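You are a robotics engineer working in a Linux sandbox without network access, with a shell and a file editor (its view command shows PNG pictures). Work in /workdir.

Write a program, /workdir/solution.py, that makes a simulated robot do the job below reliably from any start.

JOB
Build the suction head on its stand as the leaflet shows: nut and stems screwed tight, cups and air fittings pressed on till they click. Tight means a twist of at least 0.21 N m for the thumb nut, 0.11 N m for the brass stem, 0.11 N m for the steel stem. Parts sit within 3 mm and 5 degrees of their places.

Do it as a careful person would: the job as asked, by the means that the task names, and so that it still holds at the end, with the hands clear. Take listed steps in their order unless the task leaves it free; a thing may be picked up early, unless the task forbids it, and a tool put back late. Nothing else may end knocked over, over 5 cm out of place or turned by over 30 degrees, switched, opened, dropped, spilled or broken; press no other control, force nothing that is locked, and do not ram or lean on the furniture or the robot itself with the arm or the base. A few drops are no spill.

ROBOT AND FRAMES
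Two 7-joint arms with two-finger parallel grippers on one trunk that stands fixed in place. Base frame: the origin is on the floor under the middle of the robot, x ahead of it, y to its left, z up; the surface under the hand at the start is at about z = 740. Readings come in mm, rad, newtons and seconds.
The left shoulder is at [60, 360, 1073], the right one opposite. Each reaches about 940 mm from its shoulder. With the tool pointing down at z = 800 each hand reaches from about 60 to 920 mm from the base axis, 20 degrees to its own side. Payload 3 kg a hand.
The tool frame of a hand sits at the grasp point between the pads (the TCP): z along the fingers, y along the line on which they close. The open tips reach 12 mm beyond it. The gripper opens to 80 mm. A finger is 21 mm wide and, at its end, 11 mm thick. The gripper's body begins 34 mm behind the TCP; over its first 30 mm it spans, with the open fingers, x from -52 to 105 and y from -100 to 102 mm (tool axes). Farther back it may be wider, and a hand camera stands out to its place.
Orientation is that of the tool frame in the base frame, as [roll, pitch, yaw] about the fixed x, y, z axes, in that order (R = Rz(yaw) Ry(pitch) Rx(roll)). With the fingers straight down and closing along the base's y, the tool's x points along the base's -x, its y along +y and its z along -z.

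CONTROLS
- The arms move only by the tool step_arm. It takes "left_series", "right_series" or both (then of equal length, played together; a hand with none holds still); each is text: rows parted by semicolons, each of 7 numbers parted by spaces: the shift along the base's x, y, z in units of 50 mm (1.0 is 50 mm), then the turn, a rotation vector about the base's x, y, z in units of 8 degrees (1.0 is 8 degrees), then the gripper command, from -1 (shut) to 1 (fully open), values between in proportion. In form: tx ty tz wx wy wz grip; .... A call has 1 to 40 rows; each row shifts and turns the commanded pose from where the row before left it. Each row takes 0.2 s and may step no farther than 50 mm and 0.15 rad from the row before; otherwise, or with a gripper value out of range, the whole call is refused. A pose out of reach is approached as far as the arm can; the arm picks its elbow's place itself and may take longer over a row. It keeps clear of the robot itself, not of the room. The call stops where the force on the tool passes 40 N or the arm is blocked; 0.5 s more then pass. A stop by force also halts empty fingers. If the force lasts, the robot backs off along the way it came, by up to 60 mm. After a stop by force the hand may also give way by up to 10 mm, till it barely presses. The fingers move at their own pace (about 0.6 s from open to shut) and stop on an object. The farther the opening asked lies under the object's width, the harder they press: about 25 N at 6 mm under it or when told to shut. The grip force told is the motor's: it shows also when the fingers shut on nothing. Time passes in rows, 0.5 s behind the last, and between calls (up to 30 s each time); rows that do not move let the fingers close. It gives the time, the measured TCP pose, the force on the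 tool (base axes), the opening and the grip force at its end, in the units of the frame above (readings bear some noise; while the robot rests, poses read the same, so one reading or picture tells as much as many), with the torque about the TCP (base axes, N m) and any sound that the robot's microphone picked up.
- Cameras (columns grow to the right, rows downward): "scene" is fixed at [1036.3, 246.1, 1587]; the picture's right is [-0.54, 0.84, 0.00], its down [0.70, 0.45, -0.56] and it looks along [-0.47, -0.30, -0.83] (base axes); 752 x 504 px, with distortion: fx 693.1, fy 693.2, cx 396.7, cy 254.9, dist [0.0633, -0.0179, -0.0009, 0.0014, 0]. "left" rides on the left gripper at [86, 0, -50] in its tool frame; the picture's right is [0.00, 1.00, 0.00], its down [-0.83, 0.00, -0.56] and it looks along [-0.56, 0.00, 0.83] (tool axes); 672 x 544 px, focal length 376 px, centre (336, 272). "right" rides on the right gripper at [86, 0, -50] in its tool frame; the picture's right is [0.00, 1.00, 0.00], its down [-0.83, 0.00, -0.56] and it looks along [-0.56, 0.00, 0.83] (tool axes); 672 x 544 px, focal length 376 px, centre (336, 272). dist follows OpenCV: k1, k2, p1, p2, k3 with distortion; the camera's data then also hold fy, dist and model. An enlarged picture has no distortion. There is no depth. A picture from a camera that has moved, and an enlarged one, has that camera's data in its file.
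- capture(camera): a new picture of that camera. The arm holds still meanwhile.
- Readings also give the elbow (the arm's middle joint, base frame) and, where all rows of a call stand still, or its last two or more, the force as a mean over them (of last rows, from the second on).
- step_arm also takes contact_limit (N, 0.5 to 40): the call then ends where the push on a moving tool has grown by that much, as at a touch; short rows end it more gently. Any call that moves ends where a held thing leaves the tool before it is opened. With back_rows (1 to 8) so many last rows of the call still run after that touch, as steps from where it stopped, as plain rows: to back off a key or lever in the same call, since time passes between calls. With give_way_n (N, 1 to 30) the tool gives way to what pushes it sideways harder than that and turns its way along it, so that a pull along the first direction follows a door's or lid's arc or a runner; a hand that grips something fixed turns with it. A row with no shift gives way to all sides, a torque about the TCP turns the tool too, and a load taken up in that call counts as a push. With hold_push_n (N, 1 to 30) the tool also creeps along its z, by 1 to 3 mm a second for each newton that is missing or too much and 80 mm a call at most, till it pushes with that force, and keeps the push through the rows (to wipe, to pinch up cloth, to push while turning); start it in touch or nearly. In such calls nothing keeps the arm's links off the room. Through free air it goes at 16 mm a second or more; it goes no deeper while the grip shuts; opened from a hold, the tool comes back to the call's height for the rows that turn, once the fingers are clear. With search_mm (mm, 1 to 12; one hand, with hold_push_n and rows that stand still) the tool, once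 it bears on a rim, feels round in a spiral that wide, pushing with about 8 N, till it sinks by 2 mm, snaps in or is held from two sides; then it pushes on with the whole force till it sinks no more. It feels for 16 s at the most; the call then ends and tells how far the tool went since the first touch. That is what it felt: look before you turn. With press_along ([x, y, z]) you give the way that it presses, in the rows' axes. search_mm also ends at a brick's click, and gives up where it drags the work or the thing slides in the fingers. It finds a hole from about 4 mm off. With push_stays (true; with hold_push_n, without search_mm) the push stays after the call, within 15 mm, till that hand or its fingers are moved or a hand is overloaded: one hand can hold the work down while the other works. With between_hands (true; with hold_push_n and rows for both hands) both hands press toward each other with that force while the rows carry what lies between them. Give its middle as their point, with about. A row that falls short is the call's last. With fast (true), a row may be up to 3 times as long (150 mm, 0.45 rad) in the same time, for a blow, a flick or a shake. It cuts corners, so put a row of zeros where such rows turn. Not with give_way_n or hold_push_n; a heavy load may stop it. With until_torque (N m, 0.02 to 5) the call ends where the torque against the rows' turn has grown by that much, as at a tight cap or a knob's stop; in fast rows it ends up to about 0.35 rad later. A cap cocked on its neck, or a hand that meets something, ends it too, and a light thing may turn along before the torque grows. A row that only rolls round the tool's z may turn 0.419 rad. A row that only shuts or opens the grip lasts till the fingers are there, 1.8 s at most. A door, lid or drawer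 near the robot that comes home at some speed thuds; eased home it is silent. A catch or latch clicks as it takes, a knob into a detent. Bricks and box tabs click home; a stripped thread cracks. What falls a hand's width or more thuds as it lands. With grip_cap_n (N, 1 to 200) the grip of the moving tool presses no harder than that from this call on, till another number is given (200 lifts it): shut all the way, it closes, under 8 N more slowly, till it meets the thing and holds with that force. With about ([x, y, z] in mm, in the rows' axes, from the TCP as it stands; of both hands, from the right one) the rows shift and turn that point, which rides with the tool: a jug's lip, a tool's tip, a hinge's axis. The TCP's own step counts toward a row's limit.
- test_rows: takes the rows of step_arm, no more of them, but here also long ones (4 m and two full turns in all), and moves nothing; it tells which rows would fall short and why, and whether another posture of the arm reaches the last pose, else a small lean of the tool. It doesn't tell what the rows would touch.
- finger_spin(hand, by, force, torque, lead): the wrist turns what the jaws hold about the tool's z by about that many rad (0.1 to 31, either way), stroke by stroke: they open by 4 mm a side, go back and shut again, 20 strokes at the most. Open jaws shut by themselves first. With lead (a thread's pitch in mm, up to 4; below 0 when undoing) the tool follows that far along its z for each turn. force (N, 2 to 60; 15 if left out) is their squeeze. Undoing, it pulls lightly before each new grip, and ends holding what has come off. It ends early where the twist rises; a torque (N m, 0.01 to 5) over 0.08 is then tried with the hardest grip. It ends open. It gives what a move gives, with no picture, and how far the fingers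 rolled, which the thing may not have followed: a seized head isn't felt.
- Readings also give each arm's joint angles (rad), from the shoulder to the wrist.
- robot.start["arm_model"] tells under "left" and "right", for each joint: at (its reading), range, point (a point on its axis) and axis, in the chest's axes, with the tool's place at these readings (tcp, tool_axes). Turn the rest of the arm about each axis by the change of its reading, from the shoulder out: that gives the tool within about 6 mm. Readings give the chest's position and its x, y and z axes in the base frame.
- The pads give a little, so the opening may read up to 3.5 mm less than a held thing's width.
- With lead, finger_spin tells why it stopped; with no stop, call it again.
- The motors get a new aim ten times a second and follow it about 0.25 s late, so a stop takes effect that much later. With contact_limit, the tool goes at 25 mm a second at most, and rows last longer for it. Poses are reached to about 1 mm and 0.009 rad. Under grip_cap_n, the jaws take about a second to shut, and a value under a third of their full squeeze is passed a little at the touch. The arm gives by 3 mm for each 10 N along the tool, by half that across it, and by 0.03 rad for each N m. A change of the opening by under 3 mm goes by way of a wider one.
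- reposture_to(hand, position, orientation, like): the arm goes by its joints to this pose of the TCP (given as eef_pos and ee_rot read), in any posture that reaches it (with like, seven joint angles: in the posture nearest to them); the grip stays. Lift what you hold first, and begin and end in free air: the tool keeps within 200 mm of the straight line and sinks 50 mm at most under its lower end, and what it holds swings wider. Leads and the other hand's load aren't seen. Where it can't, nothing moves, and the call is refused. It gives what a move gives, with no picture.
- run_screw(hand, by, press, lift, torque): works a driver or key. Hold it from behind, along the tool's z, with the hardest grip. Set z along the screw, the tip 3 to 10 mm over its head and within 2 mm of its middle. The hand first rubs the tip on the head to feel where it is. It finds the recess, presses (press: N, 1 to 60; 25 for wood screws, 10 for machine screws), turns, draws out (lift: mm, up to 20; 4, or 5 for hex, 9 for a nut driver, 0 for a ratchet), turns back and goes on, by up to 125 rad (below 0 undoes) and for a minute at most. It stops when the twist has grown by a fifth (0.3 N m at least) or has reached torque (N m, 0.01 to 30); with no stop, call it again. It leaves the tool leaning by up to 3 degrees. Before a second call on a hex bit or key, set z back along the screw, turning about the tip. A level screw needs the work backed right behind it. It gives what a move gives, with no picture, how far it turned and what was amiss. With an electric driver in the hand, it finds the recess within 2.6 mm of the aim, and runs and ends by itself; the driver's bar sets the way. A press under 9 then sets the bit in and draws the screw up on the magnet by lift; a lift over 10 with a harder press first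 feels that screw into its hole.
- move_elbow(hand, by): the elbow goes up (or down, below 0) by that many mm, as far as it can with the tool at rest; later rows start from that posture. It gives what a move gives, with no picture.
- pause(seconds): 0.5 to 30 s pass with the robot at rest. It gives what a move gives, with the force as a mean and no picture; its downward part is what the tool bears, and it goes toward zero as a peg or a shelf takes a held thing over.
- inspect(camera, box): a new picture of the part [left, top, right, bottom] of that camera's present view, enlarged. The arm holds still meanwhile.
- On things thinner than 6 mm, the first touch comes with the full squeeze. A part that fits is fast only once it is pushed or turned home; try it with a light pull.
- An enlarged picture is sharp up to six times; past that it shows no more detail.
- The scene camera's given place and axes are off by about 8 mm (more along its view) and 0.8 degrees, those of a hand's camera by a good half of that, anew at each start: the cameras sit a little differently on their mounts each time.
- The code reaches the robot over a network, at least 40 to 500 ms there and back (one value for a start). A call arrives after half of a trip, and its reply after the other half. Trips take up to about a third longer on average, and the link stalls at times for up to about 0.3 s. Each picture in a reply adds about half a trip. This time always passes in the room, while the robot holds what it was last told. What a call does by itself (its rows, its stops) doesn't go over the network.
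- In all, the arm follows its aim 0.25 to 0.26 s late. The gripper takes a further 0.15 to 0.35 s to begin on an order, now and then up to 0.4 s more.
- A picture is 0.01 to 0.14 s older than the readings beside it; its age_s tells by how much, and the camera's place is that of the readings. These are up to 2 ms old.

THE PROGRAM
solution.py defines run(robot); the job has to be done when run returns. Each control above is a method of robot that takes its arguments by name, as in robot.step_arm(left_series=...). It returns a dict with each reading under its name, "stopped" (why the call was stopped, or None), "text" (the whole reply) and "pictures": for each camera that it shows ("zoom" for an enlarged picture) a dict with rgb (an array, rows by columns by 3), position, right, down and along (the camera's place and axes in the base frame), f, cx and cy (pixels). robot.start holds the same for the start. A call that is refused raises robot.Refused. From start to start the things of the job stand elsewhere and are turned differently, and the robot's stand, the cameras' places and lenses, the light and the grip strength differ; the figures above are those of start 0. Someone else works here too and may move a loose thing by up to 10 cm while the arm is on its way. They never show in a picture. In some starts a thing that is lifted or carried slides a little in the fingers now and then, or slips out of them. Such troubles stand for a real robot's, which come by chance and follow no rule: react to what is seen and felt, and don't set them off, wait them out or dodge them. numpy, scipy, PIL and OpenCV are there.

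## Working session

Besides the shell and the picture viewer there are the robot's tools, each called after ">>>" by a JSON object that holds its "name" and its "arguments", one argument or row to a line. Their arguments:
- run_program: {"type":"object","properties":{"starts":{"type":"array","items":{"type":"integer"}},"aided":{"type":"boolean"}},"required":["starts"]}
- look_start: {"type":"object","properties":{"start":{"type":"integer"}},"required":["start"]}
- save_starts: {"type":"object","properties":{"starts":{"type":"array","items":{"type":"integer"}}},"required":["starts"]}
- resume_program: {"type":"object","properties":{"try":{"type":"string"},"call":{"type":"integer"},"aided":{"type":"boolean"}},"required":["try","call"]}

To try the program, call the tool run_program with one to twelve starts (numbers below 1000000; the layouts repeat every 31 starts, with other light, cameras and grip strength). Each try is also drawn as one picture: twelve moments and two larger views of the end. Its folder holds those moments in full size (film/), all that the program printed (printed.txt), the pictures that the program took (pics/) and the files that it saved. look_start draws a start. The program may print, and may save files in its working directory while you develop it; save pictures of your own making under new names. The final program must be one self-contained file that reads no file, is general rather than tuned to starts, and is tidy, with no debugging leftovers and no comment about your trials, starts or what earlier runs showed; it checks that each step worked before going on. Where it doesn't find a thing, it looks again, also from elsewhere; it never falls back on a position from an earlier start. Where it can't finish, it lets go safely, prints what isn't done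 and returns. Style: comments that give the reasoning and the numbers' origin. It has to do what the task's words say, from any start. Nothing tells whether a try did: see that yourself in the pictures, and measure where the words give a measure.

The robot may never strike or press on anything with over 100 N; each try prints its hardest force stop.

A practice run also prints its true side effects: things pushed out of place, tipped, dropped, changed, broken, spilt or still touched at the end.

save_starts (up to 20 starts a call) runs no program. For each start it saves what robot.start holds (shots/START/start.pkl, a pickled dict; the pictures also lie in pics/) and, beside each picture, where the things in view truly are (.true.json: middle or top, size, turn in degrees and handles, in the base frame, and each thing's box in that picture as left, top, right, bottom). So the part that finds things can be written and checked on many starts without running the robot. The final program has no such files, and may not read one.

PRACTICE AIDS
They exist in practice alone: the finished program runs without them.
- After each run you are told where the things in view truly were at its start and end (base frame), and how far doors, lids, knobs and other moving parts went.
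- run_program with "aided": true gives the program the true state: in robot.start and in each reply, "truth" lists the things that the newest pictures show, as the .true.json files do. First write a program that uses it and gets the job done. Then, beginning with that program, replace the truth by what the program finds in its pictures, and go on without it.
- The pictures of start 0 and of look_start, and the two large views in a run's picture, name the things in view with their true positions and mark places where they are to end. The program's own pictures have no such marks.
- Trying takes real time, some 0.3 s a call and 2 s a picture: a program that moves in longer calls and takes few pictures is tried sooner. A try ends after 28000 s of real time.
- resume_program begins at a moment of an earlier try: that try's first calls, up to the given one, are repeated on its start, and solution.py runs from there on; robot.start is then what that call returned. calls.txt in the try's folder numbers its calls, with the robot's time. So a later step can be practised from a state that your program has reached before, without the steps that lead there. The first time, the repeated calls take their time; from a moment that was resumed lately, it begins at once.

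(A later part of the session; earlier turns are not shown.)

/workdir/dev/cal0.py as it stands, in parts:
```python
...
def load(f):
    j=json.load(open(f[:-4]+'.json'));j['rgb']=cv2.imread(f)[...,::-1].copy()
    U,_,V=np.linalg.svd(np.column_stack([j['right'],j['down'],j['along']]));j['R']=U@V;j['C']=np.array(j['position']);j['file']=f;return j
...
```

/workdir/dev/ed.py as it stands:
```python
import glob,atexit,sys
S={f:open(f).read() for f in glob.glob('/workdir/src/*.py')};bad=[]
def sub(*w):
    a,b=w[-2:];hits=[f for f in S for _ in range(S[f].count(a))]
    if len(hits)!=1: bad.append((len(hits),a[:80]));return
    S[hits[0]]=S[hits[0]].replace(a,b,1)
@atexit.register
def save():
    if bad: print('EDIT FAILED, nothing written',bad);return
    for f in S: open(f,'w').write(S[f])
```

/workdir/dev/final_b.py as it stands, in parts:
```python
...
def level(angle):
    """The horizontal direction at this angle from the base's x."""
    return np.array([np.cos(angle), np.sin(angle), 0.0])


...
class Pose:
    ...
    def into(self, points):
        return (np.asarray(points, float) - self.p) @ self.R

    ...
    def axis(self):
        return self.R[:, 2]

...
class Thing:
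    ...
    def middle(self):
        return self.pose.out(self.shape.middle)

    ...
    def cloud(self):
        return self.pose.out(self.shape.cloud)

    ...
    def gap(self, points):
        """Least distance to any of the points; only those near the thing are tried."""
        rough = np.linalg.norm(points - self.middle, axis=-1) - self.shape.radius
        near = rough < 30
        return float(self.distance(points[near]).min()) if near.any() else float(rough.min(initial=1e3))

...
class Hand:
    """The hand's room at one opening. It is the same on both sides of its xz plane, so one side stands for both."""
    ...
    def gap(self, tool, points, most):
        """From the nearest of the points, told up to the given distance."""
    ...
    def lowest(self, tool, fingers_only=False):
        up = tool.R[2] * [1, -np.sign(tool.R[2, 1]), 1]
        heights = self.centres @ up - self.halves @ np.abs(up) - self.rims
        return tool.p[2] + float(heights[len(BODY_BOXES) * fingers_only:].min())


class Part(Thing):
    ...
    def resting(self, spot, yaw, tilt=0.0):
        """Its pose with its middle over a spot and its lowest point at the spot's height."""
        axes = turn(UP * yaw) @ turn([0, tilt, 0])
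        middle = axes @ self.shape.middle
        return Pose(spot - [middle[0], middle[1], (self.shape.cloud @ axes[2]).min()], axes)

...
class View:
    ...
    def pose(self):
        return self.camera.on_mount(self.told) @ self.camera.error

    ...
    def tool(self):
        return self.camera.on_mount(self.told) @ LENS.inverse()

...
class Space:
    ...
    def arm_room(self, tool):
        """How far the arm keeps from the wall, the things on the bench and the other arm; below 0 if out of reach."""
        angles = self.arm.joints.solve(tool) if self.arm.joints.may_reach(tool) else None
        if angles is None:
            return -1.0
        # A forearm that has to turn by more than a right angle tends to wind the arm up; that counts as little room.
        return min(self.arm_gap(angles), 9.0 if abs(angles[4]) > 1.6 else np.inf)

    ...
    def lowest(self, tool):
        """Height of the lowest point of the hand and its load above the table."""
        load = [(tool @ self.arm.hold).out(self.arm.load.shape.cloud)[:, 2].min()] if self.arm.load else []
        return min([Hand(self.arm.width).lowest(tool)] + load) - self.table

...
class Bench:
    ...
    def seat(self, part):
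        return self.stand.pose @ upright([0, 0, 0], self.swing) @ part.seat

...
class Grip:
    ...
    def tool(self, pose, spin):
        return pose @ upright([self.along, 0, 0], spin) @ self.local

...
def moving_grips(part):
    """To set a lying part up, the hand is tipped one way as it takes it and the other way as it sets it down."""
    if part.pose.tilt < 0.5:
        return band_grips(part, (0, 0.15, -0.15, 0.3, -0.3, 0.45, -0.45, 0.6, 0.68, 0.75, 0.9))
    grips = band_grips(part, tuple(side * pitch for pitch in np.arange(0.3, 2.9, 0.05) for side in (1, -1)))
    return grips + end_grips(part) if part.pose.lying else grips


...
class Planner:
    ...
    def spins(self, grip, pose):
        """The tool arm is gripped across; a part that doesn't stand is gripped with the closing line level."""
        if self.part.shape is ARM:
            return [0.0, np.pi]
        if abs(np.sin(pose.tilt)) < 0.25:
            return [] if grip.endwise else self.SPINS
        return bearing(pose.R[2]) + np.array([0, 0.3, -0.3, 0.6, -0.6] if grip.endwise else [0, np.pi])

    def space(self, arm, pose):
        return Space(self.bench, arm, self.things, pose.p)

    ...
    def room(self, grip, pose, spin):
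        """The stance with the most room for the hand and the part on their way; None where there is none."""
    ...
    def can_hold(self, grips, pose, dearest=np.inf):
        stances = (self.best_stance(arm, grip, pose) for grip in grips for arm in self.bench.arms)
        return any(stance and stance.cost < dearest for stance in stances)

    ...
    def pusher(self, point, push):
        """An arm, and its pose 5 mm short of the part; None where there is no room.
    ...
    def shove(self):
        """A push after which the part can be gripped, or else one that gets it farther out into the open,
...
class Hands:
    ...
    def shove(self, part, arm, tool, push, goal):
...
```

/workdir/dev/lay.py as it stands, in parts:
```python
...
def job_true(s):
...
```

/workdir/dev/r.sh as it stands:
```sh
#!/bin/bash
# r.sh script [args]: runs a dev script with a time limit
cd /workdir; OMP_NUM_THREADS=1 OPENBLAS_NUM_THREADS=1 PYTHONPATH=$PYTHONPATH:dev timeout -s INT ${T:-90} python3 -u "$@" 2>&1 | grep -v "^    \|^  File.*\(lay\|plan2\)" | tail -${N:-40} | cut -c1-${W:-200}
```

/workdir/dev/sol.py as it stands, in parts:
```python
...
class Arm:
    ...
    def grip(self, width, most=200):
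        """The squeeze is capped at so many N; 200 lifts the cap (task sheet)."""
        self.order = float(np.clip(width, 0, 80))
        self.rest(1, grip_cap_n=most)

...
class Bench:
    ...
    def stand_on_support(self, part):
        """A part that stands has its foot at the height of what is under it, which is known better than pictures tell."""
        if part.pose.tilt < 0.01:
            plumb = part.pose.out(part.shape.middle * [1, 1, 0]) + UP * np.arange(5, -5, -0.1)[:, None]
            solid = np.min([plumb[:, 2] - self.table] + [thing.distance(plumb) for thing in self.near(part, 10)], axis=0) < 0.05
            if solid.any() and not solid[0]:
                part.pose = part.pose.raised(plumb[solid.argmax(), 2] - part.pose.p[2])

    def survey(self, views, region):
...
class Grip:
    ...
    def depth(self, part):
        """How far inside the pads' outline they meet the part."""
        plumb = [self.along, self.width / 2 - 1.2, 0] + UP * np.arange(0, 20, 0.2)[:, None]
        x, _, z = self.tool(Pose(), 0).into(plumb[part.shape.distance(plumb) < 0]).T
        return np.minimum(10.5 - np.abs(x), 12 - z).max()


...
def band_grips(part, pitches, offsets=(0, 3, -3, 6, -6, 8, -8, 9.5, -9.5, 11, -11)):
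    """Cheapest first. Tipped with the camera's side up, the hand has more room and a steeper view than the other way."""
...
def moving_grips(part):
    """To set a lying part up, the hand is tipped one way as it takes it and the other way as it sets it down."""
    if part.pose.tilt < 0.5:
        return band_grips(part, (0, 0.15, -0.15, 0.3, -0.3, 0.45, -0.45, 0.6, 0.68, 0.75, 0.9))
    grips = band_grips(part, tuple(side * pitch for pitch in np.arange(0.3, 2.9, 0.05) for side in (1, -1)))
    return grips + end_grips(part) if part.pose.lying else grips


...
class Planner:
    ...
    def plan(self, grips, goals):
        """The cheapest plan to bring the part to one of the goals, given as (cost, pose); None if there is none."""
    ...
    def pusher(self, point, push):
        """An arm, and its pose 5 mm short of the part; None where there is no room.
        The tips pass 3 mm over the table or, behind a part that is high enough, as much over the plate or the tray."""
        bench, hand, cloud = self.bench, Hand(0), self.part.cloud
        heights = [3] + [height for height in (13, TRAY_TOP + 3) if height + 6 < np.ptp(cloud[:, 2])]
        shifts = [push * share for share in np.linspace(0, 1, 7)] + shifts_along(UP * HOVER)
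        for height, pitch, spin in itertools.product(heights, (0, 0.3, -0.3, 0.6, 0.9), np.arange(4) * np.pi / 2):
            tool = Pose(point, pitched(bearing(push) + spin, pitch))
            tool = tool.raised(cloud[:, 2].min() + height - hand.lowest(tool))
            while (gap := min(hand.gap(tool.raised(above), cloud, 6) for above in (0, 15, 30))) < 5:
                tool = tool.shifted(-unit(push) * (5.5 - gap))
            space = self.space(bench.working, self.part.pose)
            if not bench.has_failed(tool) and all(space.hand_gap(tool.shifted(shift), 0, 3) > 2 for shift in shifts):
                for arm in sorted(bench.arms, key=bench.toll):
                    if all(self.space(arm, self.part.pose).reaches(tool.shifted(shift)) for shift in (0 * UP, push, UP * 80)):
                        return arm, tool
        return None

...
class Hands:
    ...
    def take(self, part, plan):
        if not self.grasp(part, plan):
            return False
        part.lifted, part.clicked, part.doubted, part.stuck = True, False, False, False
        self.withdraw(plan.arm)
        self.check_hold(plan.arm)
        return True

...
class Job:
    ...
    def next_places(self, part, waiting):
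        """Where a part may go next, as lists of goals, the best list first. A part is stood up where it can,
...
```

```bash
cd /workdir; python3 - <<'EOF'
import json,glob,numpy as np
from PIL import Image,ImageDraw
r='runs/050_start375/'
fs=sorted(glob.glob(r+'pics/*.png'));S=np.array([750,41,750.]);out=[]
for f in fs[::-1]:
    j=json.load(open(f[:-4]+'.json'))
    p,R=np.array(j['position']),np.array([j['right'],j['down'],j['along']]);q=R@(S-p)
    if q[2]<20 or q[2]>320: continue
    u,v=j['cx']+j['f']*q[0]/q[2],j['cy']+j['f']*q[1]/q[2];im=Image.open(f).convert('RGB');h=60*j['f']/q[2]
    if 0<u<im.width and 0<v<im.height:
        c=im.crop((int(u-h),int(v-h),int(u+h),int(v+h))).resize((240,240));ImageDraw.Draw(c).text((2,2),f.split('/')[-1][:3],fill='yellow');out.append(c)
out=out[:5];M=Image.new('RGB',(1200,240))
for i,c in enumerate(out): M.paste(c,(240*i,0))
M.save('v/m3.png')
EOF
cat > dev/h10.py <<'EOF'
from lay import *
j,off=job_true(3);b=j.bench;print(b.stand.pose.p)
for p in b.parts[:3]: p.pose=b.seat(p);p.done=True
w=b.parts[3]
for tilt in eval(sys.argv[1]):
    w.pose=w.resting(np.array([750.,41,740]),0,tilt);w.examined=True;t=time.time()
    P=Planner(b,w);g=P.can_hold(moving_grips(w),w.pose);s=P.shove()
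    S=P.space(b.working,w.pose);c=w.pose.out(w.shape.points.mean(0))
    print(tilt,w.middle.round(),'gap',round(w.gap(S.cloud),1),'hold',g,'shove',s and (s[0].name,s[1].p,s[1].axis,s[2]),round(time.time()-t))
    print('   pushers',[(round(a,2),bool(P.pusher(c,level(a)*50))) for a in (0,1.05,1.31,1.57,-1.57,-1.31,-1.05)])
EOF
(T=120 N=14 dev/r.sh dev/h10.py "(0.3,0.45)" > /tmp/c0.txt & T=120 N=14 dev/r.sh dev/h10.py "(0.6,0.8)" > /tmp/c1.txt; wait); cat /tmp/c0.txt /tmp/c1.txt
```

```text
[685.  50. 740.]
0.3 [750.  41. 748.] gap -1.6 hold False shove None 8
   pushers [(0, False), (1.05, False), (1.31, False), (1.57, False), (-1.57, False), (-1.31, False), (-1.05, False)]
0.45 [750.  41. 750.] gap 1.8 hold False shove None 12
   pushers [(0, False), (1.05, False), (1.31, False), (1.57, False), (-1.57, False), (-1.31, False), (-1.05, False)]
[685.  50. 740.]
0.6 [750.  41. 752.] gap 4.6 hold True shove None 14
   pushers [(0, False), (1.05, False), (1.31, False), (1.57, False), (-1.57, False), (-1.31, False), (-1.05, False)]
0.8 [750.  41. 754.] gap 7.4 hold True shove ('left', array([741.24,   8.31, 771.  ]), array([ 0.,  0., -1.]), array([22. , 82.1,  0. ])) 11
   pushers [(0, False), (1.05, False), (1.31, True), (1.57, True), (-1.57, True), (-1.31, False), (-1.05, False)]
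```

View /workdir/v/m3.png

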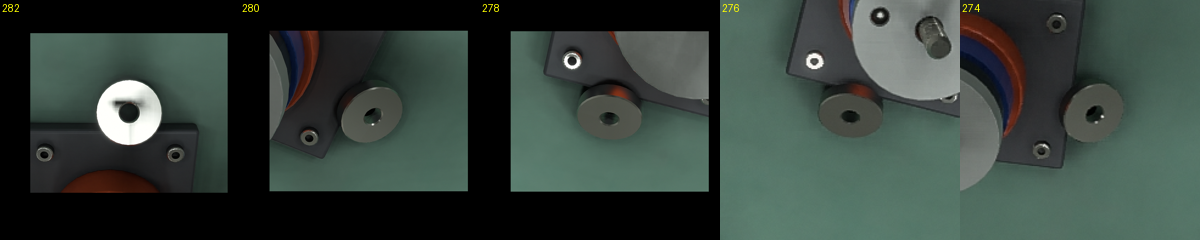

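```bash
cd /workdir && cat > dev/h11.py <<'EOF'
from lay import *
j,off=job_true(3);b=j.bench
for p in b.parts[:3]: p.pose=b.seat(p);p.done=True
w=b.parts[3];tilt=float(sys.argv[1])
w.pose=w.resting(np.array([749.5,41,740]),0,tilt);w.examined=True
P=Planner(b,w);a=b.arms[0];S=P.space(a,w.pose);print('gap',w.gap(S.cloud),w.pose.axis)
for g in moving_grips(w):
    for spin in P.spins(g,w.pose):
        t=g.tool(w.pose,spin)
        if -.2<t.axis[0]<.2 or -.5<t.axis[0]<0:
            H=Hand(35.8);c=S.cloud[np.linalg.norm(S.cloud-t.p,axis=1)<150];gap=H.gap(t,c,5)
            if gap>-4:
                d=[H.gap(t,c[i:i+1],5) for i in range(len(c))] if 0 else None
                lo=t.into(c)[:,2]>-34
                print(t.axis.round(2),'camx',t.R[0,0].round(1),'off',g.local.p[0],'fing',round(H.gap(t,c[lo],5),1),'body',round(H.gap(t,c[~lo],9),1),'table',round(H.lowest(t)-740,1),'room',[round(P.space(x,w.pose).arm_room(t)) for x in b.arms],bool(P.room(g,w.pose,spin)))
EOF
T=100 N=40 dev/r.sh dev/h11.py 0.42
```

```text
gap 1.0 [0.41 0.   0.91]
[-0.41  0.   -0.91] camx 0.9 off 0.0 fing 2.2 body 9.0 table 3.4 room [-1, -1] True
[-0.41  0.   -0.91] camx -0.9 off 0.0 fing 2.2 body 1.9 table 3.4 room [-1, -1] True
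[-0.41  0.   -0.91] camx 0.9 off 3.0 fing 2.2 body 9.0 table 4.6 room [-1, -1] True
[-0.41  0.   -0.91] camx -0.9 off 3.0 fing 3.1 body 1.9 table 2.2 room [-1, -1] True
[-0.41  0.   -0.91] camx 0.9 off -3.0 fing 3.1 body 9.0 table 2.2 room [-1, -1] True
[-0.41  0.   -0.91] camx -0.9 off -3.0 fing 2.2 body 1.9 table 4.6 room [-1, -1] True
[-0.27 -0.   -0.96] camx 1.0 off 0.0 fing 2.5 body 3.9 table 5.6 room [-1, -1] True
[-0.27 -0.   -0.96] camx 1.0 off -3.0 fing 4.7 body 6.0 table 4.3 room [-1, -1] True
[-0.12 -0.   -0.99] camx 1.0 off -3.0 fing 5.0 body -0.8 table 6.6 room [78, -1] False
[-0.41  0.   -0.91] camx 0.9 off 6.0 fing 2.2 body 9.0 table 5.8 room [-1, -1] True
[-0.41  0.   -0.91] camx -0.9 off 6.0 fing 5.0 body 1.9 table 0.9 room [-1, -1] False
[-0.41  0.   -0.91] camx 0.9 off -6.0 fing 5.0 body 9.0 table 0.9 room [-1, -1] False
[-0.41  0.   -0.91] camx -0.9 off -6.0 fing 2.2 body 1.9 table 5.8 room [-1, -1] True
[-0.27 -0.   -0.96] camx 1.0 off 3.0 fing 2.5 body 3.5 table 6.8 room [-1, -1] True
[-0.12 -0.   -0.99] camx 1.0 off 0.0 fing 3.9 body -3.6 table 7.8 room [103, -1] False
[-0.27 -0.   -0.96] camx 1.0 off 6.0 fing 2.9 body 3.9 table 8.0 room [-1, -1] True
[-0.27 -0.   -0.96] camx 1.0 off -6.0 fing 5.0 body 8.6 table 3.1 room [-1, -1] True
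[-0.27 -0.   -0.96] camx 1.0 off 8.0 fing 3.2 body 4.2 table 8.8 room [-1, -1] True
[-0.12 -0.   -0.99] camx 1.0 off 3.0 fing 2.2 body -2.7 table 9.0 room [102, -1] False
[-0.12 -0.   -0.99] camx -1.0 off -3.0 fing 2.2 body -2.1 table 9.0 room [102, -1] False
[-0.41  0.   -0.91] camx 0.9 off 8.0 fing 2.2 body 9.0 table 6.7 room [-1, -1] True
[-0.41  0.   -0.91] camx -0.9 off 8.0 fing 5.0 body 1.9 table 0.1 room [-1, -1] False
[-0.41  0.   -0.91] camx 0.9 off -8.0 fing 5.0 body 9.0 table 0.1 room [-1, -1] False
[-0.41  0.   -0.91] camx -0.9 off -8.0 fing 2.2 body 1.9 table 6.7 room [-1, -1] True
```

```bash
cd /workdir && cp -r src dev/src_b050 && cd dev && cat > e.py <<'EOF'
from ed import *
sub("""    if part.pose.tilt < 0.5:
        return band_grips(part, (0, 0.15, -0.15, 0.3, -0.3, 0.45, -0.45, 0.6, 0.68, 0.75, 0.9))
""","""    if part.pose.tilt < 0.01:
        return band_grips(part, (0, 0.15, -0.15, 0.3, -0.3, 0.45, -0.45, 0.6, 0.68, 0.75, 0.9))
    if part.pose.tilt < 0.5:
        # It is propped on something, so there is little room and the steps have to be fine.
        return band_grips(part, tuple(0.05 * step for step in range(-9, 19)))
""")
sub("itertools.product(heights, (0, 0.3, -0.3, 0.6, 0.9), np.arange(4) * np.pi / 2)","itertools.product(heights, (0, 0.17, 0.3, -0.3, 0.6, 0.9), np.arange(4) * np.pi / 2)")
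EOF
python3 e.py; cd ..; cat src/*.py > dev/sol.py; cat > dev/h10.py <<'EOF'
from lay import *
j,off=job_true(3);b=j.bench
for p in b.parts[:3]: p.pose=b.seat(p);p.done=True
w=b.parts[3]
for tilt,x,yaw in eval(sys.argv[1]):
    w.pose=w.resting(np.array([x,41.,740]),yaw,tilt);w.examined=True;t=time.time()
    P=Planner(b,w);pl=None
    for goals in j.next_places(w,()):
        pl=P.plan(moving_grips(w),goals)
        if pl: break
    print(tilt,x,yaw,'plan',pl and (pl.arm.name,round(pl.cost,1),pl.grip.tool(w.pose,pl.take.spin).axis,pl.grip.local.p,pl.take.opening,round(pl.grip.depth(w),1)),round(time.time()-t))
    s=P.shove();print('   shove',s and (s[0].name,s[1].p,s[1].axis,s[2]),round(time.time()-t))
EOF
(T=120 N=14 dev/r.sh dev/h10.py "[(0.36,750,0),(0.42,749.5,0),(0.39,749,.05)]" > /tmp/c0.txt & T=120 N=14 dev/r.sh dev/h10.py "[(0.45,750,0),(0.48,750.5,0),(0.42,750,-.05)]" > /tmp/c1.txt; wait); cat /tmp/c0.txt /tmp/c1.txt
```

```text
0.36 750 0 plan ('left', np.float64(7.3), array([-0.16, -0.  , -0.99]), array([-9.5 ,  0.  , 15.15]), 45.8, np.float64(2.7)) 5
   shove None 14
0.42 749.5 0 plan None 4
   shove None 22
0.39 749 0.05 plan ('left', np.float64(6.6), array([-0.19, -0.01, -0.98]), array([-9.5 ,  0.  , 15.15]), 45.8, np.float64(2.7)) 5
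   shove None 24
0.45 750 0 plan None 5
   shove None 23
0.48 750.5 0 plan None 4
   shove None 24
0.42 750 -0.05 plan None 4
   shove None 19
```

```bash
cd /workdir; cmp solution.py dev/final_b.py && echo "solution.py = tested final_b"; diff -r src dev/src_b050; grep -nE "note\(|checkpoint|DEV" solution.py; grep -h "hardest\|force stop" runs/050_start*/printed.txt | sort | uniq -c
```

```text
solution.py = tested final_b
diff -r src/60_grips.py dev/src_b050/60_grips.py
85,86d84
<     if part.pose.tilt < 0.01:
<         return band_grips(part, (0, 0.15, -0.15, 0.3, -0.3, 0.45, -0.45, 0.6, 0.68, 0.75, 0.9))
88,89c86
<         # It is propped on something, so there is little room and the steps have to be fine.
<         return band_grips(part, tuple(0.05 * step for step in range(-9, 19)))
---
>         return band_grips(part, (0, 0.15, -0.15, 0.3, -0.3, 0.45, -0.45, 0.6, 0.68, 0.75, 0.9))
269c266
<         for height, pitch, spin in itertools.product(heights, (0, 0.17, 0.3, -0.3, 0.6, 0.9), np.arange(4) * np.pi / 2):
---
>         for height, pitch, spin in itertools.product(heights, (0, 0.3, -0.3, 0.6, 0.9), np.arange(4) * np.pi / 2):
```

```bash
cd /workdir && cp dev/src_b050/*.py src/ && cat src/*.py | grep -vE '^\s*(note|checkpoint)\(|# DEV' | cmp - solution.py && python3 -c "import solution; print('imports; matches src')"; python3 - <<'EOF'
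import glob
from PIL import Image
fs=sorted(glob.glob('runs/050_start387/pics/*_zoom.png'))[-3:]
M=Image.new('RGB',(1260,420))
for i,f in enumerate(fs): M.paste(Image.open(f).convert('RGB').resize((420,420)),(420*i,0))
M.save('v/m4.png')
EOF
```

```text
imports; matches src
```

View /workdir/v/m4.png

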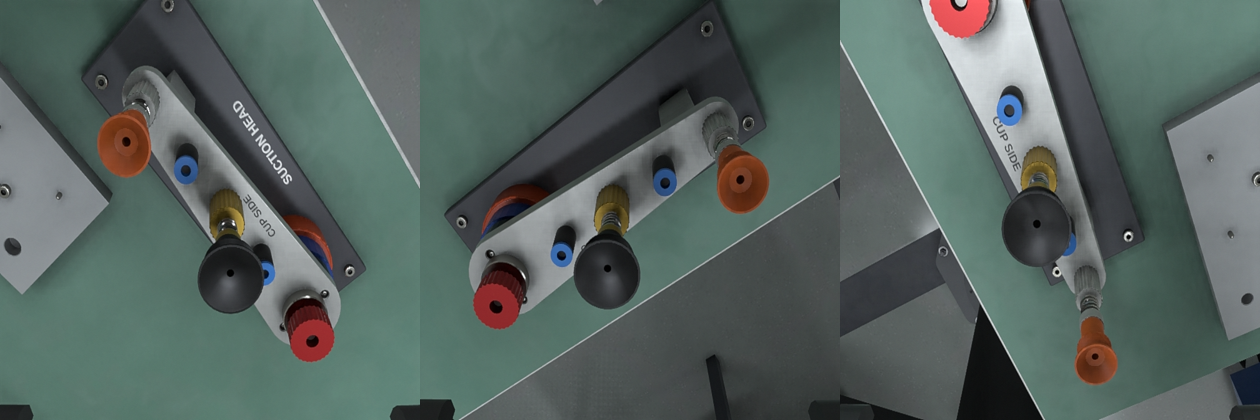

